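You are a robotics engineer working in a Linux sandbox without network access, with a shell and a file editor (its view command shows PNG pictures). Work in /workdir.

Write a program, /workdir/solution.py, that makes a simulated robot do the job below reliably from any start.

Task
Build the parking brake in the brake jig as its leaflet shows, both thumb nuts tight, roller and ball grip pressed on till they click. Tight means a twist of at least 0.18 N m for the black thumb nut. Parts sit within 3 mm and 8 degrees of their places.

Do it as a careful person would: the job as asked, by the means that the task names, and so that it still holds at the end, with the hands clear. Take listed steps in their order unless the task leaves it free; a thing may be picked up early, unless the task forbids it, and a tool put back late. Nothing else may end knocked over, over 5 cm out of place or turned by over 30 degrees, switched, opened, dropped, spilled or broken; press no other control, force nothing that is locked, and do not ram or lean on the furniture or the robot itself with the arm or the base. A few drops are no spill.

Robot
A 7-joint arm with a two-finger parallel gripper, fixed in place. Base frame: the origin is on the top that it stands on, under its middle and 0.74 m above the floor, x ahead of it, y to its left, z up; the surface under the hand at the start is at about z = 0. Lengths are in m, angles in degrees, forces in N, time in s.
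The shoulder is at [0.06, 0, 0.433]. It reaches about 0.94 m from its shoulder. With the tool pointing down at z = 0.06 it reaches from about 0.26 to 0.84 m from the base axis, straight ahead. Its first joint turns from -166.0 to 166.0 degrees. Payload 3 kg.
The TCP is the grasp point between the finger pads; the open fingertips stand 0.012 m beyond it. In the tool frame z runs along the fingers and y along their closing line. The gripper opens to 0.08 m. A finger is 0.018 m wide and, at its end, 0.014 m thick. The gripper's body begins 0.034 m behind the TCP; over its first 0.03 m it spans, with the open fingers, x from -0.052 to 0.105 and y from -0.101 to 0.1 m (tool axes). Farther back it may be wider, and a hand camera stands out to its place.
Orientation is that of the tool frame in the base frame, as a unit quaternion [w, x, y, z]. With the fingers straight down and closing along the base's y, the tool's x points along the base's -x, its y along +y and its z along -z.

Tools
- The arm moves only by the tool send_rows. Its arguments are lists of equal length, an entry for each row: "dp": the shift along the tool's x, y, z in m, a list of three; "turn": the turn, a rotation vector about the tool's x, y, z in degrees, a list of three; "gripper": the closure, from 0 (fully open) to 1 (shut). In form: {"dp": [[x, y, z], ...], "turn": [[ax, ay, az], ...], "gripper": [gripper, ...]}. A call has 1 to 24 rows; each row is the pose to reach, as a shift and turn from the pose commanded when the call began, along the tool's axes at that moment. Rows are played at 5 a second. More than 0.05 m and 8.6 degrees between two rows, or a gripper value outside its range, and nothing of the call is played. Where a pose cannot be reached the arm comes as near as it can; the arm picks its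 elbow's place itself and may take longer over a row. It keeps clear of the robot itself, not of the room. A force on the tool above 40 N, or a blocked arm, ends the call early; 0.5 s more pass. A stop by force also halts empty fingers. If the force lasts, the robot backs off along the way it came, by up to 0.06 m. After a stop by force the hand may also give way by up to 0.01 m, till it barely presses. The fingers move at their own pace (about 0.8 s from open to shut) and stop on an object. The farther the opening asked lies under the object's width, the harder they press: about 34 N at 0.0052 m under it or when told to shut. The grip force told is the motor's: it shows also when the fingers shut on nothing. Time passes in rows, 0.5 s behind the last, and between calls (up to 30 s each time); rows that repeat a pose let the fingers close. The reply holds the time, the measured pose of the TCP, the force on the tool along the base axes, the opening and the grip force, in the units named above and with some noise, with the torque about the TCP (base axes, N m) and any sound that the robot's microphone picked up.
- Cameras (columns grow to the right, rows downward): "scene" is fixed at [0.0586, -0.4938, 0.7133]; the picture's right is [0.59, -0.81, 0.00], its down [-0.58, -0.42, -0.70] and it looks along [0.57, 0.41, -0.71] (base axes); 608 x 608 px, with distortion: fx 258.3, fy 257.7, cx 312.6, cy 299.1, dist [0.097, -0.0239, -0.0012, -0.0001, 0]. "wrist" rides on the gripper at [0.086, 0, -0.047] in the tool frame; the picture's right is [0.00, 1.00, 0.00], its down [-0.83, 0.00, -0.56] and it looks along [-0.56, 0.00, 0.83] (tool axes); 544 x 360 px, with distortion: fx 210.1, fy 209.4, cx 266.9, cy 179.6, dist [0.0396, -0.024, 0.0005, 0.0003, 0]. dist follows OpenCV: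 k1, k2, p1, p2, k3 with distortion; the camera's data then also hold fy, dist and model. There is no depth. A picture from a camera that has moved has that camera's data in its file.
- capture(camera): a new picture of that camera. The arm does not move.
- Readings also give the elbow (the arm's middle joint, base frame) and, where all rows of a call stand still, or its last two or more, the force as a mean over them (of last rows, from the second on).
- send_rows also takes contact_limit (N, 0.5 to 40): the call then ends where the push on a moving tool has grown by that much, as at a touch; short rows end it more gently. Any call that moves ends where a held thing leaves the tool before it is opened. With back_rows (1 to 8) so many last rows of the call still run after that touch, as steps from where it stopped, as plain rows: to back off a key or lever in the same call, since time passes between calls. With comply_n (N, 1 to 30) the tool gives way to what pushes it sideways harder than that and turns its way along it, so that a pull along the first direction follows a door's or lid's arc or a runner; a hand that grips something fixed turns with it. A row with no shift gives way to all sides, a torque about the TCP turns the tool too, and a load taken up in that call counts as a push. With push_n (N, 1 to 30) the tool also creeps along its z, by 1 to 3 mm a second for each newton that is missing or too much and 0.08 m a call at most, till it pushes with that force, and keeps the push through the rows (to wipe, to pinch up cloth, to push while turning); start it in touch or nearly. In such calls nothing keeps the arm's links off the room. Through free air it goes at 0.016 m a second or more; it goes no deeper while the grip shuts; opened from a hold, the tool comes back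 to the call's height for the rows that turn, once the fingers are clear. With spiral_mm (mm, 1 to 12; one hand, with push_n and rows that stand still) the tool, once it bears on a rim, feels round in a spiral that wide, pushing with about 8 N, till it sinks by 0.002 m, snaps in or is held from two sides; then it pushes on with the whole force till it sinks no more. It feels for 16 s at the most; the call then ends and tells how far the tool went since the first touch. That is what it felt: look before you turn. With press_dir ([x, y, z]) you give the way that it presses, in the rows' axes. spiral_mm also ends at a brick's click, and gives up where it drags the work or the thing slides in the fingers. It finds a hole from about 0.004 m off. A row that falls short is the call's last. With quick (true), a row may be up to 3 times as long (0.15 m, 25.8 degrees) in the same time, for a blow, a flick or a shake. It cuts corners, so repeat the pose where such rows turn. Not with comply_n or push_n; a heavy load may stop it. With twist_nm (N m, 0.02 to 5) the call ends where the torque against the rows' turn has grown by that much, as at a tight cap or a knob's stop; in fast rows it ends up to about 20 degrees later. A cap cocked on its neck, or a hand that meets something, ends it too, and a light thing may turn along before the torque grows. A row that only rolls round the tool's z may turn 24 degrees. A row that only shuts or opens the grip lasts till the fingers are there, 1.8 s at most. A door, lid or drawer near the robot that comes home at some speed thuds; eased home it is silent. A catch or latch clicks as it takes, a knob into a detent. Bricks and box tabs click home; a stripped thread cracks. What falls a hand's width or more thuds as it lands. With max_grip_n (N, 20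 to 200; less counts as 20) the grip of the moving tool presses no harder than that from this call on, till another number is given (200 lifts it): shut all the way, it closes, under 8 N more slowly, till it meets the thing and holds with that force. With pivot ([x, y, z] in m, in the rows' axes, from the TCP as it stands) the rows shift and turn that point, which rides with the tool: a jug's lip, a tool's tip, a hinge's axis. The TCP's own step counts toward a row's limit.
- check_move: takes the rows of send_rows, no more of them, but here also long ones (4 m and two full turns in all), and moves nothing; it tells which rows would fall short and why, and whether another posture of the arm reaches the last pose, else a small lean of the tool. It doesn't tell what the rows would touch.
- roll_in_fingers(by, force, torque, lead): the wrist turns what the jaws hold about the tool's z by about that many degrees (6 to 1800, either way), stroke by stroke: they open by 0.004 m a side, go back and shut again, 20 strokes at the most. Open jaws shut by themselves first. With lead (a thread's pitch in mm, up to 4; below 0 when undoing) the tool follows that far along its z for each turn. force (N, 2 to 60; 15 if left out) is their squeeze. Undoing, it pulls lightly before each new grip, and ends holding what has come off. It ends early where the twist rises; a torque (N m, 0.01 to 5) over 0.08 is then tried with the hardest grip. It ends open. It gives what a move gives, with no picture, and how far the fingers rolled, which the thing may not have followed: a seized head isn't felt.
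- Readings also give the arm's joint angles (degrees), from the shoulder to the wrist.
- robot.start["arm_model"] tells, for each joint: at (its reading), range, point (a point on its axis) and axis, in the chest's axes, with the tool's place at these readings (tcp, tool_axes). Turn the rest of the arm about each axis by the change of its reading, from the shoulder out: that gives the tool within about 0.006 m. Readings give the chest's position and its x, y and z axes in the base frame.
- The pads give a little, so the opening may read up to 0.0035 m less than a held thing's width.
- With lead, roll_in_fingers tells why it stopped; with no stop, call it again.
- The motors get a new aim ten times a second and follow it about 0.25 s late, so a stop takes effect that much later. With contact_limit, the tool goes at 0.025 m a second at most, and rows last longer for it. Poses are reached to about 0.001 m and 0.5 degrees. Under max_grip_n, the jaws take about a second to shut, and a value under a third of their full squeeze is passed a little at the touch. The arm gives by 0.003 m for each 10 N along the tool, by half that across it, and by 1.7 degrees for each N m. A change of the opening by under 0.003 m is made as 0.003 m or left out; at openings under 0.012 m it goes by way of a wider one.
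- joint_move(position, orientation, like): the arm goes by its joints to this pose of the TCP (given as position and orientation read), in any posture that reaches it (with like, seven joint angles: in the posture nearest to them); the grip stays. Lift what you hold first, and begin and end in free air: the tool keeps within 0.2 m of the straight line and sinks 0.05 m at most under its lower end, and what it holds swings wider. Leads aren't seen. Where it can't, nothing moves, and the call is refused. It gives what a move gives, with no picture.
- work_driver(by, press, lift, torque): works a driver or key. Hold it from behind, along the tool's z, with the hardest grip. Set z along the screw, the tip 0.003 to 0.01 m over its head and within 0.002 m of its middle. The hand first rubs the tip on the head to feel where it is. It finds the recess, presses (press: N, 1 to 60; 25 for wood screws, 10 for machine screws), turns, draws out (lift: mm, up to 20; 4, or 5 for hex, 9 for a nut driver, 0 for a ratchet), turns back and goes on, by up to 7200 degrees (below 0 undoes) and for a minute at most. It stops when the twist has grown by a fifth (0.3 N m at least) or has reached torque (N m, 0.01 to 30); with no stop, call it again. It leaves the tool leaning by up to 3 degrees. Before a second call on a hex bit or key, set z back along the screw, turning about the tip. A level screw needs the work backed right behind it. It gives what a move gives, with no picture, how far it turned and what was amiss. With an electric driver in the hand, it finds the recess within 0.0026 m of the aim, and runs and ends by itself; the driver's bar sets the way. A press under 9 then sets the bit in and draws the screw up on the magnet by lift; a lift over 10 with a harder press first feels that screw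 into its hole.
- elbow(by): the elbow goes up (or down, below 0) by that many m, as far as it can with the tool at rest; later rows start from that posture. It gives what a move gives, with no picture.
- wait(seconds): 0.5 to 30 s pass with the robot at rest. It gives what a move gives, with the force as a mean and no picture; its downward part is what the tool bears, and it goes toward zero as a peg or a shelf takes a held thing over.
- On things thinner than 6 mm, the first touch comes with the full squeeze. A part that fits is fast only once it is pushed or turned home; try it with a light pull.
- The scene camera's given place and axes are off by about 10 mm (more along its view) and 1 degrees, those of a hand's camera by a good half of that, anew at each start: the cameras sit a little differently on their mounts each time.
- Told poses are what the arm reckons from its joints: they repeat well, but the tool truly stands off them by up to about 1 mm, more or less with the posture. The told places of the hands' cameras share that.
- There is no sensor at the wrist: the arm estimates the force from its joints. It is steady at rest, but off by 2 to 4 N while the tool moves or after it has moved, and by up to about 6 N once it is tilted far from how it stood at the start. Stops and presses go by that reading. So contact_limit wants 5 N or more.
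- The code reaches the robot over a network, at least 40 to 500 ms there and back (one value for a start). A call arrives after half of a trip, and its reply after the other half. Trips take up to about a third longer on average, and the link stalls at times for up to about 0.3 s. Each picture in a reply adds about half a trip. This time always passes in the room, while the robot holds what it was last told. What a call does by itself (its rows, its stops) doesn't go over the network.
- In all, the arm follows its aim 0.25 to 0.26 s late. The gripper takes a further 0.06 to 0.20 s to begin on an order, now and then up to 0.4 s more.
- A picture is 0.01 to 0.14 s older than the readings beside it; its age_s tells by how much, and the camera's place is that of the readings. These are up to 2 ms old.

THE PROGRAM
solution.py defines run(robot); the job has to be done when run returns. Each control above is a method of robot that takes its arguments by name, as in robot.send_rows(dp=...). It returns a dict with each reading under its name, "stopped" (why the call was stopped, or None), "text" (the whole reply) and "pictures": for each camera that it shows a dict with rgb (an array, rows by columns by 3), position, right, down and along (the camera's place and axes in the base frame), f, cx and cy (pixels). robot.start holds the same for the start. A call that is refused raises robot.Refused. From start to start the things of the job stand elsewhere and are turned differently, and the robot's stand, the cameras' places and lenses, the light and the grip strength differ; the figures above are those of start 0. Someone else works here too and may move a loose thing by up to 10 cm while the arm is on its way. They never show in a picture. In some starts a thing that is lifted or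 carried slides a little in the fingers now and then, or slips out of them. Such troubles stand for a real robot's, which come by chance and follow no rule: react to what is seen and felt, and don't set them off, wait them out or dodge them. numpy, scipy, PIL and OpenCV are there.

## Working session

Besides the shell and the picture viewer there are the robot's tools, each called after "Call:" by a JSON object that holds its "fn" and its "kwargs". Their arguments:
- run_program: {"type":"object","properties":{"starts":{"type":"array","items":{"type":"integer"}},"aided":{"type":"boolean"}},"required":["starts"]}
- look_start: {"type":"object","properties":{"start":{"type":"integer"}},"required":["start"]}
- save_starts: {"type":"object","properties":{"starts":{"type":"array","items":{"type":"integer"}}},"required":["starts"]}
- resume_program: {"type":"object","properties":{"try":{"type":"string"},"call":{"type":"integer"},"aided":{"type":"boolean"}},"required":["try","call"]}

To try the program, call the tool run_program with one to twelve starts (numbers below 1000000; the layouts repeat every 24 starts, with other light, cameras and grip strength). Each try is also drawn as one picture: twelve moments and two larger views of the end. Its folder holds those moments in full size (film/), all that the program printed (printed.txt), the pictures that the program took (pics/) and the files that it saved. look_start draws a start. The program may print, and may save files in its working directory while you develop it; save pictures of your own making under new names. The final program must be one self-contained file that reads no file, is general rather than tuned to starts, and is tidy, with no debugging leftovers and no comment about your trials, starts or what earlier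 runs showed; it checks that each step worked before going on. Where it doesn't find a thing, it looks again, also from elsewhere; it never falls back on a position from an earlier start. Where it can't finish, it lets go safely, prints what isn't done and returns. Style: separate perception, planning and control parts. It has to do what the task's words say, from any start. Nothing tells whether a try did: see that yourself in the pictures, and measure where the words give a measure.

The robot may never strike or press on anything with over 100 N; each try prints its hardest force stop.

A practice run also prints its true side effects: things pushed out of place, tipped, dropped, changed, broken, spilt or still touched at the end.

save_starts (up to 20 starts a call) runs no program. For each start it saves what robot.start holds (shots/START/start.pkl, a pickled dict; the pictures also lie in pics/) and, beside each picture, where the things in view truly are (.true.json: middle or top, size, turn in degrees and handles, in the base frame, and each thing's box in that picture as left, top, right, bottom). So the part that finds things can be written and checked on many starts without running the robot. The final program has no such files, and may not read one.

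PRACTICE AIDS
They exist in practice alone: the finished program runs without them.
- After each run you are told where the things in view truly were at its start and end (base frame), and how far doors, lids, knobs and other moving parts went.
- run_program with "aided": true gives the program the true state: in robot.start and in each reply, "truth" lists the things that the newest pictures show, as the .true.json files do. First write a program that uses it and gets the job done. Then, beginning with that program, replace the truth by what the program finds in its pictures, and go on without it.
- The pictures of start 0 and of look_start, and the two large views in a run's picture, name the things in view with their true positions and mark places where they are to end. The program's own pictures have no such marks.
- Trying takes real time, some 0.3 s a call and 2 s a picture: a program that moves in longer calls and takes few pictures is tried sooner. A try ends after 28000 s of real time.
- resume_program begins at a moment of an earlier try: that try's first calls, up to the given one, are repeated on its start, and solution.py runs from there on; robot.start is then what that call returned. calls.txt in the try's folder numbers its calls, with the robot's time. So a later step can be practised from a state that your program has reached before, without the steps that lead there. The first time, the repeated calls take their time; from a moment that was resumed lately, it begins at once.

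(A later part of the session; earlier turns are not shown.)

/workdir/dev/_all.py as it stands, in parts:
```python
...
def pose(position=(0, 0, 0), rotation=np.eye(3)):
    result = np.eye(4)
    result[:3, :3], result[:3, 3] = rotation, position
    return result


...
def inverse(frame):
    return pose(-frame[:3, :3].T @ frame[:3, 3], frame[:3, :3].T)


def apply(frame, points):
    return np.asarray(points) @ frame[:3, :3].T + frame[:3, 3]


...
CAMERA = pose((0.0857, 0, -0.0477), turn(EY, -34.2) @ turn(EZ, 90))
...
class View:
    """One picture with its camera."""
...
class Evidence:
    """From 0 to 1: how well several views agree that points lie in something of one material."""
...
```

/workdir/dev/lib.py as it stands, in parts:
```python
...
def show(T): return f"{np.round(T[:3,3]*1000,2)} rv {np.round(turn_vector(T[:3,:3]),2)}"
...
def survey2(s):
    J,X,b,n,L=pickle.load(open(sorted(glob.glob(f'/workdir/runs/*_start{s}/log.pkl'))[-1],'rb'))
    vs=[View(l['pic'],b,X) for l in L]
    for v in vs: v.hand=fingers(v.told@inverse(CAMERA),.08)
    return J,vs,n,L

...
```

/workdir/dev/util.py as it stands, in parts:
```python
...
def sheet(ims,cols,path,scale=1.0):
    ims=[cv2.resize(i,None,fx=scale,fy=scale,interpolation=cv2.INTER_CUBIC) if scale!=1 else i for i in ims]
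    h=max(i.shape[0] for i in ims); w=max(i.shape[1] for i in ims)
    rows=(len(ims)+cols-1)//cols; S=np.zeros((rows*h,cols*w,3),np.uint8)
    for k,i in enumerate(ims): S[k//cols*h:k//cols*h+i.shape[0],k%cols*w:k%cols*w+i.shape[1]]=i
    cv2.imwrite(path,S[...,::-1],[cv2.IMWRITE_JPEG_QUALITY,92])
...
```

```bash
cd /workdir && cat src/c2_search.py src/c3_world.py
```

```text
# ======================================================================================================================
# Perception: finding things
# ======================================================================================================================

FLAT_SLACK = (0.01, 0.01, 1e-6, 1e-6, 1e-6, 0.1)


def near_things(things, point, reach):
    return [(body, frame) for body, frame in things
            if np.linalg.norm(apply(frame, body.centre) - point) < body.radius + reach]


def open_pixels(view, things):
    """A mask of the pixels that none of the solids (solid, pose) covers."""
    mask = np.ones(view.rgb.shape[:2], np.uint8)
    for solid, frame in things + [(solid, frame) for body, frame in view.hand for solid in body.solids]:
        corners = apply(frame, solid.surface(0) if solid.large else solid.corners)
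        corners = corners[(corners - view.eye) @ view.pose[:3, 2] > 0.02]
        if len(corners) > 2:
            hull = cv2.convexHull(np.round(view.project(corners)[0]).astype(np.int32))
            cv2.fillConvexPoly(mask, hull, 0)
            cv2.polylines(mask, [hull], True, 0, 2)
    return mask


class Evidence:
    """From 0 to 1: how well several views agree that points lie in something of one material."""

    def __init__(self, views, material, known=()):
        alike = [(solid, frame) for body, frame in known for solid in body.solids
                 if solid.material in (material, None) or body is LEAFLET]
        self.layers = [(view, np.dstack([np.log(0.1 + 0.9 * view.likeness(material)), np.ones(view.rgb.shape[:2])])
                        .astype(np.float32) * open_pixels(view, alike)[..., None]) for view in views]

    def __call__(self, points):
        total = np.zeros(points.shape[:-1] + (2,), np.float32)
        for view, layer in self.layers:
            pixels, shown = view.project(points)
            total += shown[..., None] * sample(layer, pixels)
        return np.exp(total[..., 0] / np.maximum(total[..., 1], 1)) * (total[..., 1] > min(2, len(self.layers)) - 0.5)


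class Volume(Grid):
    """The evidence for a material in the cells round a place, and the room that known things take up there."""
    HEIGHT = 0.085

    def __init__(self, views, material, known, middle, half, cell):
        super().__init__(np.r_[middle[:2] - half, -1.5 * cell], np.r_[middle[:2] + half, self.HEIGHT], cell)
        self.depth = self.points[..., 2].copy()
        for body, frame in known:
            for solid in body.solids:
                corners = (apply(frame, solid.corners) - self.low) / cell
                cells = tuple(slice(max(0, int(low) - 2), max(0, int(high) + 4))
                              for low, high in zip(corners.min(0), corners.max(0)))
                self.depth[cells] = np.minimum(self.depth[cells], solid.distance(apply(inverse(frame), self.points[cells])))
        self.evidence = Evidence(views, material)(self.points.reshape(self.shape[0], -1, 3)).reshape(self.shape)
        self.evidence[self.depth < 0] = -0.3
        self.tops = np.where(self.depth < cell, self.points[..., 2] - np.maximum(self.depth, 0), 0).max(2)

    def clearance(self, points):
        """How far sets of points are above what could bear them."""
        return (points[..., 2] - self.tops[self.cells(points)[:2]]).min(-1)

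    def rays(self, views, count, steps=7):
        """For some pixels that show the material, points along their rays where the other views allow it."""
        points, rays = self.points[(self.evidence > 0.55) & (self.depth > 1.5 * MM)], [np.zeros((0, steps, 3))]
        for view in views if len(points) else ():
            pixels, ranges = view.project(points)[0], np.linalg.norm(points - view.eye, axis=1)
            bins = np.floor(pixels / (1.3 * self.cell * view.focal / ranges.mean())) @ (1, 1e4)
            order = np.lexsort((ranges, bins))
            _, first, sizes = np.unique(bins[order], return_index=True, return_counts=True)
            rays.append(points[order[first[:, None] + (np.outer(sizes - 1, np.linspace(0, 1, steps)) + 0.5).astype(int)]])
        rays = np.concatenate(rays)
        return rays[np.random.default_rng(1).permutation(len(rays))[:count]]


def placed(points, centres, rotations):
    return centres[:, None] + points @ rotations.transpose(0, 2, 1)


def climb(kind, rate, centres, rotations, spread, rounds, brood):
    """Better and better poses, bred from the best of those given; the best distinct ones with their rates."""
    random, marks = np.random.default_rng(1), np.eye(3)[2:] if kind.round else np.eye(3)[::2]
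    for count in range(rounds):
        rates = np.concatenate([rate(centres[k:k + 1000], rotations[k:k + 1000]) for k in range(0, len(centres), 1000)])
        traits = np.c_[centres / 0.01, (marks @ rotations.transpose(0, 2, 1)).reshape(len(rates), -1) / 0.5]
        best, rest = [], np.argsort(-rates)[:2000]
        while len(rest) and len(best) < max(6, 40 * 0.7 ** count):
            best.append(rest[0])
            rest = rest[np.linalg.norm(traits[rest] - traits[rest[0]], axis=1) > 1]
        if count == rounds - 1:
            return [(rates[k], pose(centres[k] - rotations[k] @ kind.body.centre, rotations[k])) for k in best]
        parents = np.resize(best, brood)
        steps = random.normal(size=(brood, 6)) * spread * 0.75 ** count
        steps[:len(best)] = 0
        centres = centres[parents] + steps[:, :3]
        rotations = Rotation.from_rotvec(steps[:, 3:]).as_matrix() @ rotations[parents]


def find_flat(kind, views, known, frame, xs, ys, yaws, tries=1500):
    """A thing that stands level in a region of the frame's plane, with its score."""
    def rate(centres, rotations):
        inside, outside = (evidence(placed(probes - kind.body.centre, centres, rotations)).mean(1)
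                           for probes in (kind.inside, kind.outside))
        return inside - outside

    evidence = Evidence(views, kind.material, known)
    x, y, yaw = np.random.default_rng(1).uniform(*np.transpose([xs, ys, yaws]), (tries, 3)).T
    rotations = frame[:3, :3] @ Rotation.from_rotvec(np.outer(yaw, EZ), degrees=True).as_matrix()
    centres = apply(frame, np.c_[x, y, 0 * x]) + rotations @ kind.body.centre
    return climb(kind, rate, centres, rotations, (0.012, 0.012, 0, 0, 0, 0.08), 8, 300)[0]


def find_seeds(kind, views, known, frame, xs, ys, count):
    """The likeliest places of a part in a region of the frame's plane, with their scores."""
    cell = max(2 * MM, np.sqrt(np.ptp(xs) * np.ptp(ys) / 40000))
    grid = np.stack(np.meshgrid(np.arange(*xs, cell), np.arange(*ys, cell)), -1)
    points = np.stack([apply(frame, np.dstack([grid, np.full(grid.shape[:2], z * MM)])) for z in (5, 12, 20, 28, 36)])
    levels = Evidence(views, kind.material, known)(points.reshape(-1, grid.shape[1], 3)) ** 2
    size, seeds = min(kind.body.radius / 2.2, 0.014) / cell, []
    levels = np.stack([cv2.GaussianBlur(level, (0, 0), size) - 0.7 * cv2.GaussianBlur(level, (0, 0), 3 * size)
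                       for level in levels.reshape(points.shape[:3])])
    levels[:, STAND.distance(points[0] * (1, 1, 0) + 0.09 * EZ) < 0] = 0
    while len(seeds) < count and levels.max() > 0.06:
        seeds.append((levels.max(), points[np.unravel_index(levels.argmax(), levels.shape)]))
        levels[:, np.linalg.norm(points[0, ..., :2] - seeds[-1][1][:2], axis=2) < 0.8 * kind.body.radius + 0.006] = 0
    return seeds


def best_views(views, known, point, count):
    """Views that show the point from close by and from directions well apart."""
    around = point + 0.012 * np.array([EX, -EX, EY, -EY, EZ])
    large = [(body, frame) for body, frame in known if body in (STAND, FIXTURES, LEAFLET)]
    rest, chosen = [view for view in views if view.sees(around, large).all()], []
    while rest and len(chosen) < count:
        chosen.append(min(rest, key=lambda view: np.linalg.norm(view.eye - point) * (
            1 + ramp(angle_between(point - view.eye, view.pose[:3, 2]), 30, 60)
            + sum(ramp(angle_between(view.eye - point, other.eye - point), 25, 0) for other in chosen))))
        rest.remove(chosen[-1])
    return chosen


class Sighting:
    """A part's pose fitted to the edges. Its worth is mostly the fit's share, and a little its being a usual pose."""

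    def __init__(self, kind, frame, views, known, level=False):
        centre = apply(frame, kind.body.centre)
        if level:
            frame = nudged(frame, np.r_[0, 0, 0, np.radians(turn_vector(align(frame[:3, 2], EZ)))], centre)
        fit = Fit([(kind.body, frame)], views, near_things(known, centre, 0.1),
                  (0.005,) * 3 + ((1e-6, 1e-6, 0.2) if level else (0.2,) * 3), most=200)
        sunk = -apply(fit.pose, kind.body.corners)[:, 2].min()
        self.pose = fit.pose
        self.worth = fit.share * min(1, fit.shown) * ramp(sunk, 8 * MM, 2 * MM) * (1.07 if level else 1)


def settle(kind, frame, views, known):
    """A free fit of a part and, if it lies nearly level, a level one."""
    free = Sighting(kind, frame, views, known)
    nearly_level = angle_between(free.pose[:3, 2], EZ) * kind.body.radius < 0.5
    return [free, Sighting(kind, free.pose, views, known, True)] if nearly_level else [free]


class PoseSearch:
    """Finds the pose of a part round a seed: first one that lies within what the views show of its colour and covers
    that, then one that fits the edges as well."""

    def __init__(self, kind, views, known, seed):
        self.kind, self.known, self.seed, self.random = kind, known, seed, np.random.default_rng(1)
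        self.views, radius = best_views(views, known, seed, 5), kind.body.radius
        self.volume = Volume(self.views, kind.material, near_things(known, seed, 2 * radius + 0.02), seed,
                             1.8 * radius + 0.008, np.clip(radius / 18, 1.2 * MM, 2.2 * MM))
        self.rays = self.volume.rays(self.views, 200)

    def fill(self, centres, rotations):
        kind, volume = self.kind, self.volume
        inside, skin = (placed(probes - kind.body.centre, centres, rotations) for probes in (kind.inside, kind.skin))
        lean = np.abs(np.arccos(np.clip(rotations[:, 2, 2], -1, 1)) - np.arccos(kind.rest[2, 2]))
        return (volume.evidence[volume.cells(inside)].mean(1) - 0.1 * ramp(volume.clearance(skin), 1 * MM, 8 * MM)
                - 0.06 * ramp(lean, 0, 0.8))

    def rate(self, centres, rotations):
        local = (self.rays.reshape(-1, 3) - centres[:, None]).astype(np.float32) @ rotations.astype(np.float32)
        misses = self.kind.distances[self.kind.grid.cells(local + self.kind.body.centre.astype(np.float32))]
        cover = ramp(misses.reshape(len(centres), len(self.rays), -1).min(2), 3 * MM, 0).mean(1)
        return (self.fill(centres, rotations) + cover) / 2

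    def rough_poses(self, leans, tries):
        """Good poses with their rates, bred from ones that lean from the part's rest by about so many radians."""
        kind, volume, random = self.kind, self.volume, self.random
        odds = np.maximum(volume.evidence, 0.01) ** 4 * (np.linalg.norm(volume.points - self.seed, axis=-1) < 0.02)
        anchors = volume.points.reshape(-1, 3)[random.choice(odds.size, tries, p=odds.ravel() / odds.sum())]
        spins = Rotation.from_rotvec(np.outer(random.uniform(0, 2 * np.pi, tries), EZ))
        tilts = Rotation.from_rotvec(random.normal(size=(tries, 3)) * np.resize(leans, tries)[:, None])
        rotations = (spins * tilts).as_matrix() @ kind.rest
        starts = kind.inside[random.integers(len(kind.inside), size=tries)] - kind.body.centre
        centres = anchors - np.einsum('nij,nj->ni', rotations, starts)
        kept, swing = np.argsort(-self.fill(centres, rotations))[:tries // 8], min(0.25, 0.004 / kind.body.radius + 0.06)
        spread = (0.003,) * 3 + (min(swing, max(leans)),) * 2 + (swing,)
        return climb(kind, self.rate, centres[kept], rotations[kept], spread, 9, tries // 30)

    def judged(self, frame):
        sightings = settle(self.kind, frame, self.views[:4], self.known)
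        for sighting in sightings:
            where = apply(sighting.pose, self.kind.body.centre)[None], sighting.pose[None, :3, :3]
            sighting.fill = self.fill(*where)[0]
            sighting.merit = sighting.worth * max(0, self.rate(*where)[0]) ** 2
        return sightings

    def best(self):
        """The best sighting, or None."""
        if len(self.views) < 2 or len(self.rays) < 20:
            return None
        found = self.rough_poses([0], 6000)[:2] + self.rough_poses([0.1, 0.3, 1.5], 24000)
        sightings = [sighting for rate, frame in found if rate >= max(found, key=lambda hit: hit[0])[0] - 0.12
                     for sighting in self.judged(frame)]
        for _ in range(6):
            best = max(sightings, key=lambda sighting: sighting.merit)
            step = self.random.normal(size=6) * ((1.5 * MM,) * 3 + (min(0.2, 0.003 / self.kind.body.radius + 0.06),) * 3)
            if best.worth > 0.1:
                sightings += self.judged(nudged(best.pose, step, apply(best.pose, self.kind.body.centre)))
        return max(sightings, key=lambda sighting: sighting.merit)


class Thing:
    """One thing in the scene, as last seen. Its pose is None while it is lost."""

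    def __init__(self, name):
        self.kind, self.pose, self.built, self.open_end_known = KINDS[name], None, False, False

    @property
    def body(self):
        return self.kind.body

    @property
    def centre(self):
        return apply(self.pose, self.body.centre)


class World:
    """What is known of the scene."""
    PART_NAMES = ('link', 'cover', 'collar', 'collar', 'lever', 'ball grip', 'bush', 'bush', 'mount', 'roller',
                  'thumb nut', 'thumb nut', 'shoe arm')

    def __init__(self):
        self.jig, self.leaflet = Thing('jig'), Thing('leaflet')
        self.boards = [Thing('first board'), Thing('second board')]
        self.parts = [Thing(name) for name in self.PART_NAMES]

    def shapes(self, without=()):
        """All known things as (body, pose)."""
        things = [self.jig, self.leaflet] + self.boards + self.parts
        shapes = [(thing.body, thing.pose) for thing in things if thing.pose is not None and thing not in without]
        return shapes + [(STAND, np.eye(4))] + ([] if self.jig.pose is None else [(FIXTURES, self.jig.pose)])

    def assembly(self):
        return [self.jig] + [part for part in self.parts if part.built]
```

```bash
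cd /workdir && cat src/d1_kinematics.py src/d2_room.py src/e1_arm.py src/f1_eyes.py
```

```text
# ======================================================================================================================
# Planning: the arm's kinematics
# ======================================================================================================================

class Kinematics:
    """The seven-joint arm. Joint angles are those of the readings."""
    LINKS = ((0, 0.0, 0), (0, 0, -90), (0, 0.316, 90), (0.0825, 0, 90), (-0.0825, 0.384, -90), (0, 0, 90),
             (0.088, 0, 90))
    SIGNS = np.array([1, 1, 1, -1, 1, -1, 1])
    ZEROS = np.array([0, 0, 0, 0, 0, 180, 45])
    TOOL = flat_pose(0, 0, 0.2072, 135)
    POSTURE_WEIGHTS = np.array([0, 0, 1.0, 0, 0.7, 0, 0.02])
    # Spheres (link, x, y, z, radius) round the elbow, the forearm and the wrist.
    SPHERES = np.array([
        (3, 0, 0, 0.05, 0.06), (3, 0, 0, -0.05, 0.06), (3, -0.08, 0.08, 0, 0.06), (4, 0, 0, -0.23, 0.058),
        (4, 0, 0.045, -0.18, 0.045), (4, 0, 0.08, -0.12, 0.035), (4, 0, 0.085, -0.06, 0.038), (4, 0, 0.08, 0, 0.052),
        (4, 0, 0.03, 0, 0.052), (5, 0, 0, 0.005, 0.052), (5, 0.088, 0.04, 0, 0.048), (5, 0.088, -0.015, 0, 0.048),
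        (6, 0, 0, 0.075, 0.046), (6, 0.035, 0.035, 0.083, 0.026), (6, 0.05, 0.05, 0.083, 0.022)])

    def __init__(self, start):
        model = start['arm_model']
        self.shoulder = np.array(start['chest position']) + model['point'][0]
        self.low, self.high = np.array(model['range']).T

    def frames(self, joints):
        """The frames of the seven links and of the tool, for one or many sets of joint angles."""
        angles = np.radians(np.asarray(joints) * self.SIGNS + self.ZEROS)
        frame, frames = pose(self.shoulder), []
        for k, (reach, rise, twist) in enumerate(self.LINKS):
            spin = np.zeros(angles.shape[:-1] + (4, 4))
            spin[..., 0, 0] = spin[..., 1, 1] = np.cos(angles[..., k])
            spin[..., 1, 0] = np.sin(angles[..., k])
            spin[..., 0, 1] = -spin[..., 1, 0]
            spin[..., 2, 2], spin[..., 3, 3], spin[..., 2, 3] = 1, 1, rise
            c, s = np.cos(np.radians(twist)), np.sin(np.radians(twist))
            frame = frame @ np.array([[1, 0, 0, reach], [0, c, -s, 0], [0, s, c, 0], [0, 0, 0, 1]]) @ spin
            frames.append(frame)
        return np.stack(frames + [frame @ self.TOOL], -3)

    def tool(self, joints):
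        return self.frames(joints)[..., 7, :, :]

    def spheres(self, joints):
        frames = self.frames(joints)[..., self.SPHERES[:, 0].astype(int), :, :]
        return np.einsum('...ij,...j->...i', frames[..., :3, :3], self.SPHERES[:, 1:4]) + frames[..., :3, 3]

    def margin(self, joints):
        return np.minimum(joints - self.low, self.high - joints).min(-1)

    def awkwardness(self, joints):
        """How far postures are from an upright elbow and a straight wrist, and how near to a joint's end."""
        room = np.minimum(joints - self.low, self.high - joints)
        return (np.sum(self.POSTURE_WEIGHTS * (joints / 60) ** 2, -1) + np.sum(np.maximum(0, 1 - room / 14) ** 2, -1)
                + np.maximum(0, 1 - joints[..., 3] / 50) ** 2 * 4)

    def _first_guess(self, targets):
        offset = targets[:, :3, 3] - 0.15 * targets[:, :3, 2] - self.shoulder
        guess = np.tile([0.0, 25, 0, 120, 0, 35, 0], (len(targets), 1))
        guess[:, 0] = np.degrees(np.arctan2(offset[:, 1], offset[:, 0]))
        tools = self.tool(guess)
        rest = tools[:, :3, :3].transpose(0, 2, 1) @ targets[:, :3, :3]
        roll = np.degrees(np.arctan2(rest[:, 1, 0] - rest[:, 0, 1], rest[:, 0, 0] + rest[:, 1, 1]))
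        middle = (self.low[6] + self.high[6]) / 2
        guess[:, 6] = np.clip((roll - middle + 180) % 360 - 180 + middle, self.low[6] + 5, self.high[6] - 5)
        return guess

    def solve(self, targets, near=None, rounds=45):
        """Joint angles for tool poses and whether they reach them; in an easy posture, or close to the one given."""
        targets = np.asarray(targets).reshape(-1, 4, 4)
        joints = self._first_guess(targets) if near is None else np.broadcast_to(near, (len(targets), 7)).copy()
        for count in range(rounds + 1):
            frames = self.frames(joints)
            tools = frames[:, 7]
            twist = Rotation.from_matrix(targets[:, :3, :3] @ tools[:, :3, :3].transpose(0, 2, 1)).as_rotvec()
            error = np.c_[targets[:, :3, 3] - tools[:, :3, 3], 0.3 * twist]
            reached = np.linalg.norm(error, axis=1) < 0.2 * MM
            if count == rounds or (near is not None and reached.all()):
                return joints, reached
            axes = frames[:, :7, :3, 2] * self.SIGNS[:, None]
            jacobian = np.concatenate([np.cross(axes, tools[:, None, :3, 3] - frames[:, :7, :3, 3]), 0.3 * axes], 2)
            squeeze = np.maximum(0, self.low + 12 - joints) - np.maximum(0, joints - self.high + 12)
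            wish = np.radians(0.4 * squeeze - (0.25 * self.POSTURE_WEIGHTS * joints if near is None else 0))
            wish *= count < rounds - 10
            error -= np.einsum('nji,nj->ni', jacobian, wish)
            normal = jacobian.transpose(0, 2, 1) @ jacobian + 2e-4 * np.eye(6)
            step = np.degrees(wish + (jacobian @ np.linalg.solve(normal, error[..., None]))[..., 0])
            step /= np.maximum(1, np.abs(step).max(1, keepdims=True) / 15)
            joints = np.clip(joints + step, self.low + 1.5, self.high - 1.5)


# ======================================================================================================================
# Planning: room for the hand, and ways through it
# ======================================================================================================================

class Room:
    """How much room the hand, the arm and a held part have among some things (body, pose) and over the bench."""
    PALM_MARGIN, ARM_MARGIN, PLENTY = 3 * MM, 8 * MM, 0.03

    def __init__(self, things, floor=0.0):
        self.things, self.floor = things, floor
        self.large = [(solid, inverse(frame)) for body, frame in things for solid in body.solids if solid.large]
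        self.points = np.vstack([apply(frame, body.surface) for body, frame in things])
        self.tree = cKDTree(self.points)

    def from_large(self, points, near=0.06):
        """The distance of points from the bench and from the large solids."""
        room, flat = points[..., 2] - self.floor, points.reshape(-1, 3)
        middle = (flat.min(0) + flat.max(0)) / 2
        for solid, back in self.large:
            if solid.distance(apply(back, middle)) < np.linalg.norm(flat.max(0) - middle) + near:
                room = np.minimum(room, solid.distance(apply(back, points)))
        return room

    def for_points(self, points):
        return np.minimum(self.from_large(points), self.tree.query(points, distance_upper_bound=0.12)[0])

    def for_hand(self, tools, gaps):
        gaps = np.broadcast_to(gaps, len(tools))
        batches = [self._for_hand(tools[k:k + 100], gaps[k:k + 100]) for k in range(0, len(tools), 100)]
        return np.concatenate(batches or [[]])

    def _for_hand(self, tools, gaps):
        axes, places = tools[:, :3, :3], tools[:, None, :3, 3]
        tips = FINGER.corners + gaps[:, None, None] / 2 * EY
        tips = np.concatenate([tips, tips * (1, -1, 1)], 1) @ axes.transpose(0, 2, 1) + places
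        palms = PALM.corners @ axes.transpose(0, 2, 1) + places
        room = np.minimum(self.from_large(tips).min(1), self.from_large(palms).min(1) - self.PALM_MARGIN)
        corners = np.concatenate([tips, palms], 1).reshape(-1, 3)
        near = np.all((self.points > corners.min(0) - self.PLENTY) & (self.points < corners.max(0) + self.PLENTY), 1)
        return np.minimum(room, hand_distance((self.points[near] - places) @ axes, gaps, self.PALM_MARGIN))

    def for_arm(self, kinematics, joints):
        return (self.for_points(kinematics.spheres(joints)) - kinematics.SPHERES[:, 4]).min(-1) - self.ARM_MARGIN

    def for_part(self, body, frames):
        points = body.surface[::1 + len(body.surface) // 150]
        return self.for_points(points @ frames[:, :3, :3].transpose(0, 2, 1) + frames[:, None, :3, 3]).min(1)


def hand_distance(points, gaps, palm_margin):
    """How near sets of points, each in the frame of its tool, come to the hand; up to Room.PLENTY."""
    room = np.full(len(points), Room.PLENTY)
    points = points.astype(np.float32)
    points[..., 1] = np.abs(points[..., 1])
    for body, shifts, margin in ((FINGER, gaps / 2, 0), (PALM, 0 * gaps, palm_margin)):
        for solid in body.solids:
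            low, high = solid.corners.min(0) - Room.PLENTY, solid.corners.max(0) + Room.PLENTY
            rows, columns = np.nonzero((points[..., 2] > low[2]) & (points[..., 2] < high[2])
                                       & (points[..., 0] > low[0]) & (points[..., 0] < high[0])
                                       & (points[..., 1] < high[1] + shifts[:, None]))
            np.minimum.at(room, rows, solid.distance(points[rows, columns] - shifts[rows, None] * EY) - margin)
    return room


class Pilot:
    """Plans the arm's postures, its ways and its viewpoints."""
    TRAVEL_WEIGHTS = np.array([1.0, 1.0, 0.7, 0.7, 0.5, 0.5, 0.35]) / 90

    def __init__(self, start):
        self.kinematics = Kinematics(start)

    def travel(self, a, b):
        return np.linalg.norm((a - b) * self.TRAVEL_WEIGHTS, axis=-1)

    def postures(self, room, tools):
        """Joint angles for tool poses, and their awkwardness; infinite where the arm can't get there."""
        if not len(tools):
            return np.zeros((0, 7)), np.zeros(0)
        joints, reached = self.kinematics.solve(tools)
        reached &= (room.for_arm(self.kinematics, joints) > 0) & (self.kinematics.margin(joints) > 4)
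        return joints, np.where(reached, self.kinematics.awkwardness(joints), np.inf)

    def follow(self, room, joints, tools):
        """The posture after the tool has gone through these poses, or None if the arm can't follow."""
        for tool in tools:
            joints, reached = self.kinematics.solve(tool, joints)
            if not reached[0] or self.kinematics.margin(joints)[0] < 3 or room.for_arm(self.kinematics, joints)[0] < 0:
                return None
            joints = joints[0]
        return joints

    def leg_is_free(self, room, a, b, gap, load):
        """Whether the even turn of the joints from a to b keeps clear; it may be as tight as its ends are."""
        shares = np.linspace(0, 1, 4 + int(np.abs(b - a).max() / 4))
        joints = a + shares[:, None] * (b - a)
        tools = self.kinematics.tool(joints)
        free = np.minimum(room.for_hand(tools, gap), room.for_arm(self.kinematics, joints))
        if load:
            free = np.minimum(free, room.for_part(load[0], tools @ load[1]))
        gone = np.cumsum(np.r_[0, np.linalg.norm(np.diff(tools[:, :3, 3], axis=0), axis=1)])
        wanted = np.minimum(free[0] + 0.1 * gone, free[-1] + 0.1 * (gone[-1] - gone)) - 1 * MM
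        return np.all(free >= np.minimum(wanted, 0.018))

    def route(self, room, start, goal, gap, load=None):
        """Postures that lead from start to goal; load is a held body with its pose in the tool."""
        def raised(joints, rise):
            tool = self.kinematics.tool(joints)
            outward = tool[:3, 3] * (1, 1, 0) - self.kinematics.shoulder * (1, 1, 0)
            inward = np.clip(0.5 - np.linalg.norm(outward), -0.5 * rise, 0.5 * rise) * unit(outward)
            return self.kinematics.solve(shifted(tool, rise * EZ + inward), joints)[0][0]

        def ways():
            yield [goal]
            for rise in (0.04, 0.09, 0.16, 0.25):
                yield [raised((start + goal) / 2, rise), goal]
                yield [raised(start, rise), raised(goal, rise), goal]
                yield [raised(start, rise), raised((start + goal) / 2, 1.3 * rise), raised(goal, rise), goal]

        for way in ways():
            if all(self.leg_is_free(room, a, b, gap, load) for a, b in zip([start] + way, way)):
                return way
        return None

    def viewpoints(self, room, target, distances, leans, gap):
        """Postures in which the camera looks at the target, leaning so far from the vertical: joints, eyes, costs."""
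        aim = CAMERA[:3, :3] @ unit((0, -0.12, 1))
        choices = list(itertools.product(range(len(distances)), range(len(leans)), range(0, 360, 30)))
        axes = np.array([turn(EZ, yaw) @ DOWN @ turn(EY, angle_between(aim, EZ) - leans[k]) for _, k, yaw in choices])
        eyes = target - np.array([distances[k] for k, _, _ in choices])[:, None] * (axes @ aim)
        tools = np.array([pose(eye - rotation @ CAMERA[:3, 3], rotation) for eye, rotation in zip(eyes, axes)])
        free = room.for_hand(tools, gap) > 0.018
        joints, costs = self.postures(room, tools[free])
        costs += np.array([0.6 * near + 0.35 * lean for near, lean, _ in choices])[free]
        return joints[costs < np.inf], eyes[free][costs < np.inf], costs[costs < np.inf]


# ======================================================================================================================
# Control: the arm
# ======================================================================================================================

class Arm:
    """The robot's calls in terms of poses."""
    FULL_GAP = 0.08

    def __init__(self, robot):
        self.robot, self.reading, self.closure = robot, robot.start, 1 - robot.start['finger_gap'] / self.FULL_GAP

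    @property
    def tool(self):
        w, x, y, z = self.reading['orientation']
        return pose(self.reading['position'], Rotation.from_quat([x, y, z, w]).as_matrix())

    @property
    def joints(self):
        return np.array(self.reading['joint angles'])

    @property
    def gap(self):
        return self.reading['finger_gap']

    @property
    def force(self):
        return np.array(self.reading['force'])

    def call(self, name, **arguments):
        try:
            self.reading = getattr(self.robot, name)(**arguments)
        except self.robot.Refused as refusal:
            raise Trouble(f'the robot refused a move ({refusal})') from refusal
        return self.reading

    def picture(self):
        return self.robot.capture(camera='wrist')['pictures']['wrist']

    def rest(self, seconds=0.5):
        return self.call('wait', seconds=seconds)

    def rows(self, tools, **options):
        """Plays up to 24 poses of the tool; tells whether the call was stopped."""
        steps = inverse(self.tool) @ np.asarray(tools)
        return bool(self.call('send_rows', dp=steps[:, :3, 3].tolist(), turn=turn_vector(steps[:, :3, :3]).tolist(),
                              gripper=[self.closure] * len(steps), **options)['stopped'])

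    def line(self, target, step=0.015, **options):
        """Moves the tool along a straight line, step by step; tells whether it was stopped on the way."""
        while True:
            start = self.tool
            distance, angle = apart(start, target)
            count = int(np.ceil(max(distance / step, angle / 5, 1)))
            if self.rows([blend(start, target, k / count) for k in range(1, min(count, 24) + 1)], **options):
                return True
            if count <= 24:
                return False
            if apart(self.tool, start)[0] < 6 * step and apart(self.tool, start)[1] < 30:
                return True

    def set_gap(self, gap):
        self.closure = float(np.clip(1 - gap / self.FULL_GAP, 0, 1))
        self.rows([self.tool])

    def swing(self, tool, joints):
        x, y, z, w = Rotation.from_matrix(tool[:3, :3]).as_quat().tolist()
        if self.call('joint_move', position=tool[:3, 3].tolist(), orientation=[w, x, y, z], like=joints.tolist())['stopped']:
            raise Trouble('the arm was stopped on its way')


# ======================================================================================================================
# Control: moving about and looking
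# ======================================================================================================================

class Station:
    """The robot at its bench: it moves about safely and keeps the world up to date from its pictures."""
    BENCH_XS, BENCH_YS = (-0.52, 0.47), (-0.4, 0.32)

    def __init__(self, robot):
        self.arm, self.pilot, self.world = Arm(robot), Pilot(robot.start), World()
        self.bench, self.mounting = None, np.eye(4)
        self.held, self.held_at = None, None

    def room(self, *without, floor=0.0):
        return Room(self.world.shapes(without + (self.held,)), floor)

    def go(self, joints, room=None):
        """Takes the arm to a posture; tells whether there was a free way."""
        load = self.held and (self.held.body, self.held_at)
        way = self.pilot.route(room or self.room(), self.arm.joints, joints, self.arm.gap, load)
        for goal in way or ():
            start = self.arm.joints
            count = int(np.ceil(max(self.pilot.travel(start, goal) / 0.9, 1)))
            for posture in np.linspace(start, goal, count + 1)[1:]:
                self.arm.swing(self.pilot.kinematics.tool(posture), posture)
        return way is not None

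    def view(self):
        self.arm.rest()
        picture = self.arm.picture()
        if self.bench is None:
            self.bench = bench_colour(picture['rgb'])
        view = View(picture, self.bench, self.mounting)
        view.hand = fingers(view.told @ inverse(CAMERA), self.arm.gap)
        return view

    def look(self, target, distances, leans, count=1, earlier=(), subject=None):
        """Up to count views of the target, from directions well apart; where there is a subject, it has to show."""
        room, views = self.room(floor=0.06), []
        joints, eyes, costs = self.pilot.viewpoints(room, target, distances, leans, self.arm.gap)
        points = target[None] if subject is None else apply(subject.pose, subject.kind.inside[:20])
        for body, frame in self.world.shapes([subject] + (self.world.parts if subject is None else [])):
            for k, eye in enumerate(eyes):
                local = apply(inverse(frame), points), apply(inverse(frame), eye)
                if (subject or body in (STAND, FIXTURES, LEAFLET)) and body.may_block(*local):
                    costs[k] += 5 * body.blocks(*local).mean()
        while len(views) < count and np.any(costs < np.inf):
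            alike = sum(np.maximum(0, 1 - np.linalg.norm(unit(eyes - target) - unit(view.eye - target), axis=1) / 0.9)
                        for view in [*earlier, *views])
            best = np.argmin(costs + 0.5 * self.pilot.travel(joints, self.arm.joints) + 10 * alike)
            costs[best] = np.inf
            if self.go(joints[best], room):
                views.append(self.view())
        return views

    def find_jig(self):
        """Finds the jig from high above, then measures it and the hand camera's seat from closer by."""
        world = self.world
        for bearing in (13, -25, 50, -60, 90):
            views = self.look(turn(EZ, bearing) @ (0.43, 0, 0), (0.52,), (0, 8, -8))
            score, frame = find_flat(world.jig.kind, views, (), flat_pose(0, 0, 0, bearing), (0.15, 0.75), (-0.5, 0.5),
                                     (-180, 180), 25000) if views else (0, None)
            if score > 0.45:
                break
        else:
            raise Trouble('the jig was not found')
        world.jig.pose = frame
        world.leaflet.pose = frame @ flat_pose(-0.04, 0.17, 0)
        views += self.look(frame[:3, 3], (0.24, 0.3), (30, 40, 20), 4)
        views += self.look(frame[:3, 3], (0.22, 0.28), (10, 0), 2, views)
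        world.jig.pose, self.mounting = calibrate(views, frame, self.mounting, (8, 6, 4, 3, 2, 2, 1.5, 1, 1, 1))
        return views

    def survey(self):
        """Views that cover the whole bench round the jig."""
        stops = [(x, y) for y, xs in ((0.13, (-0.36, -0.18, 0, 0.18, 0.36)), (-0.03, (0.36, 0.18, -0.18, -0.36)),
                                      (-0.19, (-0.3, -0.1, 0.1, 0.3))) for x in xs]
        return [view for x, y in stops
                for view in self.look(apply(self.world.jig.pose, (x, y, 0.01)), (0.28, 0.33), (10, 25, 0, 35))]
```

```bash
cd /workdir && cat dev/lib.py dev/fake.py dev/e6.py dev/mk.sh dev/t1.py dev/r1.sh; ls dev
```

```text
import sys,glob,pickle,time,os
sys.path[:0]=['/workdir/dev']
from util import *
_src=''.join(open(f).read() for f in sorted(glob.glob('/workdir/src/*.py')))
open('/workdir/dev/_all.py','w').write(_src)
from _all import *
np.set_printoptions(suppress=True,linewidth=170,precision=2)
def survey(s): return pickle.load(open(glob.glob(f'/workdir/runs/0[01][09]_start{s}/log.pkl')[0],'rb'))
def show(T): return f"{np.round(T[:3,3]*1000,2)} rv {np.round(turn_vector(T[:3,:3]),2)}"
COL=dict(bench=(70,100,140),wood=(200,170,110),green=(0,130,0),blue=(0,0,255),red=(255,0,0),orange=(255,130,0),black=(0,0,0),grey=(255,255,255))
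def classmap(v):
    L=np.stack([v.likeness(m) for m in COL]+[np.full(v.rgb.shape[:2],.3)],2)
    return (L/L.sum(2,keepdims=True))**2@np.array(list(COL.values())+[(255,0,255)])/((L/L.sum(2,keepdims=True))**2).sum(2,keepdims=True)
def draw(v,items,scale=4,margin=8,gain=1.5,crop=None,size=None,others=()):
    U=[]
    for body,T in items:
        idx=body.outline(apply(inverse(T),v.eye),3000)[0]; P=apply(T,body.edge_points[idx]); U.append(v.project(P)[0][v.sees(P,others)])
    U=np.vstack(U)
    if crop: x0,y0,x1,y1=crop
    elif not len(U): x0,y0,x1,y1=0,0,*v.rgb.shape[1::-1]
    else: x0,y0=np.maximum(U.min(0)-margin,0).astype(int); x1,y1=np.minimum(U.max(0)+margin,v.rgb.shape[1::-1]).astype(int)
    if size: scale=size/max(x1-x0,y1-y0)
    im=cv2.resize(bright(v.rgb[y0:y1,x0:x1],gain),None,fx=scale,fy=scale,interpolation=cv2.INTER_CUBIC); w=2 if scale>2.5 else 1
    for u in U:
        x,y=np.round((u-[x0,y0]+.5)*scale-.5-(w-1)/2).astype(int); im[max(y,0):max(y+w,0),max(x,0):max(x+w,0)]=(255,255,0)
    return im
def ray(v,u):
    K=np.array([[v.focal[0],0,v.centre[0]],[0,v.focal[1],v.centre[1]],[0,0,1]])
    x=cv2.undistortPoints(np.array([[u]],float),K,v.distortion)[0,0]
    return v.eye,v.pose[:3,:3]@unit([x[0],x[1],1])
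def tri(obs):
    A=np.zeros((3,3));b=np.zeros(3)
    for v,u in obs:
        o,d=ray(v,u); M=np.eye(3)-np.outer(d,d); A+=M; b+=M@o
    return np.linalg.solve(A,b)
def onplane(v,u,J,axis,val):
    o,d=ray(v,u); o=apply(inverse(J),o); d=d@J[:3,:3]; return (o+d*(val/1000-o[axis])/d[axis])*1000
def fit_dims(make,dims,groups,free,reaches=(2,1.5,1,1,1),dsig=1.5):
    """groups: [T,views,slack(,others)] one pose each"""
    d0=dict(dims); dims=dict(dims); nf=len(free); n=nf+6*len(groups); acc=np.zeros(n)
    L=np.diag(1/np.r_[[dsig]*nf,np.concatenate([g[2] for g in groups])]**2)
    for reach in reaches:
        so=make(dims); body=Body(so,surface_step=.05); D=[]
        for k in free:
            s2=make({**dims,k:dims[k]+0.02}); disp=np.zeros_like(body.edge_points)
            for j,(a,b) in enumerate(zip(so,s2)):
                sel=body.edge_solid==j
                if not sel.any() or (a.corners.shape==b.corners.shape and np.allclose(a.corners,b.corners,atol=1e-9)): continue
                N=body.edge_normals[sel]; P=body.edge_points[sel]; off=np.zeros((len(P),2))
                for f in (0,1):
                    pl=b.planes[(N[:,f]@b.planes[:,:3].T).argmax(1)]; off[:,f]=-((P*pl[:,:3]).sum(1)+pl[:,3])
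                    pl=a.planes[(N[:,f]@a.planes[:,:3].T).argmax(1)]; off[:,f]+=((P*pl[:,:3]).sum(1)+pl[:,3])
                disp[sel]=np.einsum('nij,nj->ni',np.linalg.pinv(N),off)/0.02
            D.append(disp)
        D=np.stack(D,1); from scipy.spatial import cKDTree; tree=cKDTree(body.edge_points); H=L.copy(); b=-L@acc
        for j,g in enumerate(groups):
            T=g[0]
            for v in g[1]:
                o=Outline(v,body,T,g[3] if len(g)>3 else (),2000)
                if not len(o.points): continue
                P,A,d,w,_=o.match(T,reach); J=np.zeros((len(P),n)); J[:,:nf]=np.einsum('nfi,ni->nf',D[tree.query(o.points)[1]],A@T[:3,:3])
                J[:,nf+6*j:nf+6*j+6]=motion_rates(P,A,T[:3,3]); H+=J.T@(J*w[:,None]); b+=J.T@(w*d)
        st=np.linalg.solve(H,b); acc+=st
        for k,x in zip(free,st): dims[k]+=x
        for j,g in enumerate(groups): g[0]=nudged(g[0],st[nf+6*j:nf+6*j+6],g[0][:3,3])
    print({k:round(float(dims[k]),2) for k in free})
    return dims,Body(make(dims),surface_step=.05)
TN={'mount':'studded brake mount','bush':'flanged bronze bush','lever':'long blue brake lever','shoe arm':'silver shoe arm','link':'orange toggle link','collar':'white nylon collar','cover':'grey brake cover','thumb nut':'black thumb nut','roller':'fluted shoe roller','ball grip':'red ball grip','first board':'first brake kitting board','second board':'second brake kitting board','leaflet':'brake leaflet'}
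def truth_of(L):
    d={}
    for l in L:
        for t in l['truth'] or []: d[t['name'],tuple(np.round(t['centre'],2))]=t
    return list(d.values())
def err(kind,T,truth):
    c=apply(T,kind.body.centre); ts=[t for t in truth if t['name']==TN[kind.name]]
    if not ts: return 999,0,0
    t=min(ts,key=lambda t:np.linalg.norm(c-t['centre'])); tilt=angle_between(T[:3,2],EZ)
    return np.linalg.norm(c-t['centre'])*1000,tilt,t['tilt']
def survey2(s):
    J,X,b,n,L=pickle.load(open(sorted(glob.glob(f'/workdir/runs/*_start{s}/log.pkl'))[-1],'rb'))
    vs=[View(l['pic'],b,X) for l in L]
    for v in vs: v.hand=fingers(v.told@inverse(CAMERA),.08)
    return J,vs,n,L

def fit_pose(body,frame,views,others=(),**o): return Fit([(body,frame)],views,others,**o).pose
def agreement(body,frame,views,others=()):
    f=Fit([(body,frame)],views,others,reaches=()); return f.share,f.shown
"""kinematic stand-in for the robot (no pictures): catches crashes offline"""
from lib import *
class Fake:
    class Refused(Exception): pass
    def __init__(s,k):
        s.start=pickle.load(open(f'/workdir/shots/{k%24}/start.pkl','rb')); s.r=dict(s.start); s.K=Kinematics(s.start); s.n=0
    def _set(s,T,q):
        x,y,z,w=Rotation.from_matrix(T[:3,:3]).as_quat(); s.r={**s.r,'position':list(T[:3,3]),'orientation':[w,x,y,z],'joint angles':list(q)}; s.T=T; s.n+=1; return s.r
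    def joint_move(s,position,orientation,like): return s._set(s.K.tool(np.array(like)),like)
    def wait(s,seconds): return s.r
    def capture(s,camera):
        C=s.T@CAMERA; return {'pictures':{'wrist':{**s.start['pictures']['wrist'],'position':C[:3,3],'right':C[:3,0],'down':C[:3,1],'along':C[:3,2]}}}

import pickle,time
def run(robot):
    t=time.process_time(); S=Station(robot); LOG=[]; pic=robot.capture; tag=['jig']
    def picture():
        c=pic(camera='wrist'); LOG.append(dict(pic=c['pictures']['wrist'],truth=c.get('truth'),tool=S.arm.tool,q=S.arm.joints,tag=tag[0])); return c['pictures']['wrist']
    S.arm.picture=picture
    v=S.find_jig(); n=len(v); tag[0]='survey'; v+=S.survey()
    names=('studded brake mount','flanged bronze bush','long blue brake lever','silver shoe arm','orange toggle link','white nylon collar','grey brake cover','black thumb nut','fluted shoe roller','red ball grip')
    d={}
    for l in LOG:
        for x in l['truth']:
            if x['name'] in names: d[x['name'],tuple(np.round(x['centre'],2))]=np.array(x['centre'])
    close=[]
    for (name,_),c in sorted(d.items(),key=lambda kv:apply(inverse(S.world.jig.pose),kv[1])[0]):
        tag[0]=name
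        have=[w for w in close if np.linalg.norm(w.eye-c)<0.215 and w.sees(c[None]+np.array([[0,0,0],[.02,0,0],[-.02,0,0],[0,.02,0],[0,-.02,0]])).all()]
        close+=S.look(c,(0.18,0.21,0.25),(30,40,20,5),max(1,3-len(have)),have)
    pickle.dump((S.world.jig.pose,S.mounting,S.bench,n,LOG),open('log.pkl','wb')); print(n,len(v),len(d),len(close),round(time.process_time()-t,1))
#!/bin/bash
# mk.sh main.py : build solution.py from src + a dev main
cd /workdir; cat src/*.py "$@" > solution.py; python3 -c "import ast;ast.parse(open('solution.py').read())"
from lib import *
for s in map(int,sys.argv[1:]):
    J,vs,n,L=survey2(s); tr=truth_of(L); t0=time.time(); msg=''; sv=[v for v,l in zip(vs,L) if l['tag'] in('jig','survey')][1:]
    K=[(FIXTURES,J),(STAND,np.eye(4)),(JIG,J)]; W=[]
    for n,xs,ys,yw in (('leaflet',(-.2,.12),(.15,.36),(-15,15)),('first board',(-.38,-.15),(-.2,.15),(-45,45)),('second board',(.15,.34),(-.2,.15),(-45,45))):
        k=KINDS[n]; sc,T=find_flat(k,sv,K,J,xs,ys,yw,1200); T=fit_pose(k.body,T,sv,K,slack=FLAT_SLACK); K.append((k.body,T)); e=err(k,T,tr)[0]; W.append((n,T))
        if e>8 or sc<.5: msg+=f' {n} {sc:.2f} e{e:.0f}|'
    msg+=f't{time.time()-t0:.1f}|'; lo=9
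    for n in ('link','cover','collar','collar','lever','ball grip','bush','bush','mount','roller','thumb nut','thumb nut','shoe arm'):
        k=KINDS[n]; seeds=find_seeds(k,sv,K,J,(-.5,.47),(-.38,.3),3); seeds=[p for _,p in seeds]
        if n=='collar': seeds=[apply(W[2][1],np.array([-69,y,23])*MM) for y in (-33,-88)][len([1 for m,_ in W if m=='collar']):][:1]
        f=[PoseSearch(k,vs,K,p).best() for p in seeds]; f=[(h.worth*h.fill,h.pose,h.fill) if h else (0,None,0) for h in f]
        if not f: msg+=f' {n} NONE|'; continue
        i=int(np.argmax([x[0] for x in f])); w,T,sc=f[i]
        if T is None: msg+=f' {n} NONE2|'; continue
        e,t1,t2=err(k,T,tr); K.append((k.body,T)); W.append((n,T)); lo=min(lo,w)
        if n in('link','cover','collar','roller'): t1=min(t1,180-t1)
        es=[(x[0],x[2],err(k,x[1],tr)[0]) for x in f if x[1] is not None]; pickle.dump((s,n,es),open('stats.pkl','ab'))
        i=min([j for j,x in enumerate(f) if x[1] is not None and err(k,x[1],tr)[0]<e+2])
        if e>3 or abs(t1-t2)>6 or w<.25 or i: msg+=f' {n} #{i} w{w:.2f} s{sc:.2f} e{e:.0f} tilt{t1:.0f}/{t2}|'
    print(s,msg,f'lo{lo:.2f} t{time.time()-t0:.1f}',flush=True); pickle.dump((J,W),open(f'w{s}.pkl','wb'))
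export OMP_NUM_THREADS=1; rm -f stats.pkl; python3 -c "import lib"; python3 t1.py 57 63 65 67 71 > o1.txt & sleep 1; python3 t1.py 74 75 79 82; wait; cat o1.txt
_all.py
boards.pkl
cal.pkl
e1.py
e2.py
e3.py
e4.py
e5.py
e6.py
fake.py
fit0.py
jig.pkl
jig2.pkl
jig3.pkl
lib.py
lib0.py
m1.py
m2.py
m3.py
m4.py
m5.py
m6.py
m7.py
mk.sh
o1.txt
r1.sh
s1.py
s2.py
s3.py
s4.py
s5.py
s6.py
s7.py
s8.py
stats.pkl
t1.py
t10.py
t11.py
t12.py
t13.py
t14.py
t15.py
t16.py
t2.py
t3.py
t4.py
t5.py
t6.py
t7.py
t8.py
t9.py
util.py
v
w24.pkl
w25.pkl
w26.pkl
w27.pkl
w28.pkl
w29.pkl
w30.pkl
w31.pkl
w32.pkl
w33.pkl
w34.pkl
w35.pkl
w36.pkl
w37.pkl
w38.pkl
w39.pkl
w40.pkl
w41.pkl
w42.pkl
w43.pkl
w44.pkl
w45.pkl
w46.pkl
w47.pkl
w48.pkl
w49.pkl
w50.pkl
w51.pkl
w52.pkl
w53.pkl
w54.pkl
w55.pkl
w56.pkl
w57.pkl
w58.pkl
w59.pkl
w63.pkl
w65.pkl
w67.pkl
w71.pkl
w74.pkl
w75.pkl
w79.pkl
w82.pkl
```

View /workdir/start0/pics/000_scene.png

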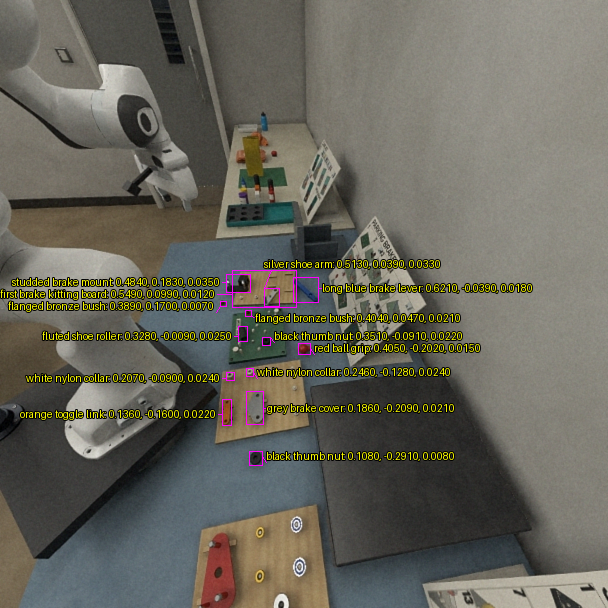

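```bash
cd /workdir && python3 - <<'E'
import json,pickle
d=json.load(open('shots/3/pics/000_scene.true.json')) if False else None
import glob
f=glob.glob('shots/3/pics/*scene*.true.json')[0]
d=json.load(open(f))
for t in (d if isinstance(d,list) else d['things']): print({k:v for k,v in t.items() if k!='box'})
E
ls runs | tail -5; ls runs/013_start57; cat dev/util.py; ls dev/v | head -50
```

```text
{'name': 'studded brake mount', 'centre': [0.219, 0.279, 0.035], 'size': [0.083, 0.064, 0.05], 'yaw': -85.0, 'tilt': 0, 'foot_top_z': [0.01, 0.06]}
{'name': 'flanged bronze bush', 'centre': [0.494, 0.191, 0.021], 'size': [0.019, 0.019, 0.014], 'yaw': -90.0, 'tilt': 0, 'foot_top_z': [0.014, 0.028]}
{'name': 'white nylon collar', 'centre': [0.645, 0.155, 0.024], 'size': [0.017, 0.017, 0.011], 'yaw': 5.0, 'tilt': 0, 'foot_top_z': [0.018, 0.029]}
{'name': 'flanged bronze bush', 'centre': [0.418, 0.243, 0.021], 'size': [0.019, 0.019, 0.014], 'yaw': 18.0, 'tilt': 0, 'foot_top_z': [0.014, 0.028]}
{'name': 'white nylon collar', 'centre': [0.641, 0.21, 0.024], 'size': [0.017, 0.017, 0.011], 'yaw': 5.0, 'tilt': 0, 'foot_top_z': [0.018, 0.029]}
{'name': 'long blue brake lever', 'centre': [0.333, 0.324, 0.022], 'size': [0.141, 0.024, 0.024], 'yaw': 100.0, 'tilt': 8, 'foot_top_z': [0.0, 0.044]}
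{'name': 'silver shoe arm', 'centre': [0.352, 0.051, 0.01], 'size': [0.093, 0.024, 0.046], 'yaw': -178.0, 'tilt': 90, 'foot_top_z': [-0.003, 0.024]}
{'name': 'orange toggle link', 'centre': [0.745, 0.162, 0.022], 'size': [0.062, 0.016, 0.007], 'yaw': 5.0, 'tilt': 0, 'foot_top_z': [0.018, 0.025]}
{'name': 'grey brake cover', 'centre': [0.739, 0.232, 0.021], 'size': [0.082, 0.042, 0.006], 'yaw': 5.0, 'tilt': 0, 'foot_top_z': [0.018, 0.024]}
{'name': 'black thumb nut', 'centre': [0.404, 0.423, 0.008], 'size': [0.025, 0.025, 0.016], 'yaw': -15.0, 'tilt': 0, 'foot_top_z': [0.0, 0.016]}
{'name': 'black thumb nut', 'centre': [0.789, 0.292, 0.018], 'size': [0.025, 0.025, 0.016], 'yaw': 92.0, 'tilt': 0, 'foot_top_z': [0.01, 0.026]}
{'name': 'red ball grip', 'centre': [0.5, 0.247, 0.029], 'size': [0.032, 0.03, 0.037], 'yaw': 148.0, 'tilt': 82, 'foot_top_z': [0.011, 0.046]}
{'name': 'fluted shoe roller', 'centre': [0.661, 0.265, 0.021], 'size': [0.022, 0.022, 0.046], 'yaw': 16.0, 'tilt': 90, 'foot_top_z': [0.006, 0.036]}
{'name': 'second brake kitting board', 'centre': [0.708, 0.249, 0.012], 'size': [0.19, 0.23, 0.023], 'yaw': 5.0, 'tilt': 0, 'foot_top_z': [0.0, 0.023]}
{'name': 'first brake kitting board', 'centre': [0.257, 0.198, 0.012], 'size': [0.19, 0.23, 0.023], 'yaw': 7.0, 'tilt': 0, 'foot_top_z': [0.0, 0.023]}
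013_start71
013_start74
013_start75
013_start79
013_start82
calls.txt
film
film.png
log.pkl
pics
printed.txt
solution.py
import cv2,numpy as np,pickle
def sheet(ims,cols,path,scale=1.0):
    ims=[cv2.resize(i,None,fx=scale,fy=scale,interpolation=cv2.INTER_CUBIC) if scale!=1 else i for i in ims]
    h=max(i.shape[0] for i in ims); w=max(i.shape[1] for i in ims)
    rows=(len(ims)+cols-1)//cols; S=np.zeros((rows*h,cols*w,3),np.uint8)
    for k,i in enumerate(ims): S[k//cols*h:k//cols*h+i.shape[0],k%cols*w:k%cols*w+i.shape[1]]=i
    cv2.imwrite(path,S[...,::-1],[cv2.IMWRITE_JPEG_QUALITY,92])
def bright(i,g=1.5): return np.clip(i.astype(float)*g,0,255).astype(np.uint8)
a.jpg
a.png
b.jpg
leaf0.jpg
leaf1.jpg
leaf2.jpg
sc0.png
sc1.png
```

```bash
cd /workdir/dev && cat > t17.py <<'E'
from lib import *
for s in (0,1,2,3,7,11):
    st=pickle.load(open(f'/workdir/shots/{s}/start.pkl','rb')); w,x,y,z=st['orientation']
    T=pose(st['position'],Rotation.from_quat([x,y,z,w]).as_matrix()); v=View(st['pictures']['wrist'],np.ones(3))
    print(s,show(inverse(CAMERA)@inverse(T)@v.told),np.round(st['pictures']['wrist']['position'],5))
J,vs,n,L=survey2(57)
D=np.array([(inverse(CAMERA)@inverse(l['tool'])@v.told)[:3,3] for l,v in zip(L,vs)])*1000; print(D.mean(0),D.std(0))
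ims=[]
for s in (57,63,65,67,71,74,75,79,82):
    J,vs,n,L=survey2(s); sv=[v for v,l in zip(vs,L) if l['tag'] in('jig','survey')]
    g=np.stack(np.meshgrid(np.arange(-.6,.55,.005),np.arange(.35,-.5,-.005)),-1); P=apply(J,np.dstack([g,0*g[...,0]]))
    E=Evidence(sv,'bench')(P); r=np.linalg.norm(P[...,:2],axis=2)
    d=cv2.distanceTransform((E>.5).astype(np.uint8),cv2.DIST_L2,3)*5
    im=np.dstack([E*150]*3); im[d>25]=(0,120,0); im[d>40]=(0,220,0); im[(abs(r-.33)<.003)|(abs(r-.7)<.003)]=(255,0,0); ims.append(im.astype(np.uint8))
sheet(ims,3,'v/a.jpg',1.6)
E
OMP_NUM_THREADS=1 python3 t17.py
```

```text
0 [ 0.1  -0.41 -0.28] rv [ 0.   -0.06  0.01] [0.33 0.27 0.4 ]
1 [-0.5  -0.41 -0.28] rv [-0.07  0.05 -0.  ] [ 0.39 -0.11  0.36]
2 [-0.24 -0.03 -0.14] rv [-0.01  0.06 -0.05] [0.3  0.31 0.35]
3 [0.1  0.19 0.25] rv [ 0.   -0.06 -0.07] [0.45 0.07 0.38]
7 [-0.4  -0.33 -0.22] rv [0.14 0.01 0.03] [0.03 0.45 0.35]
11 [0.2  0.22 0.39] rv [-0.05 -0.03  0.07] [0.25 0.26 0.4 ]
[-0.2   0.   -0.08] [0.37 0.35 0.23]
```

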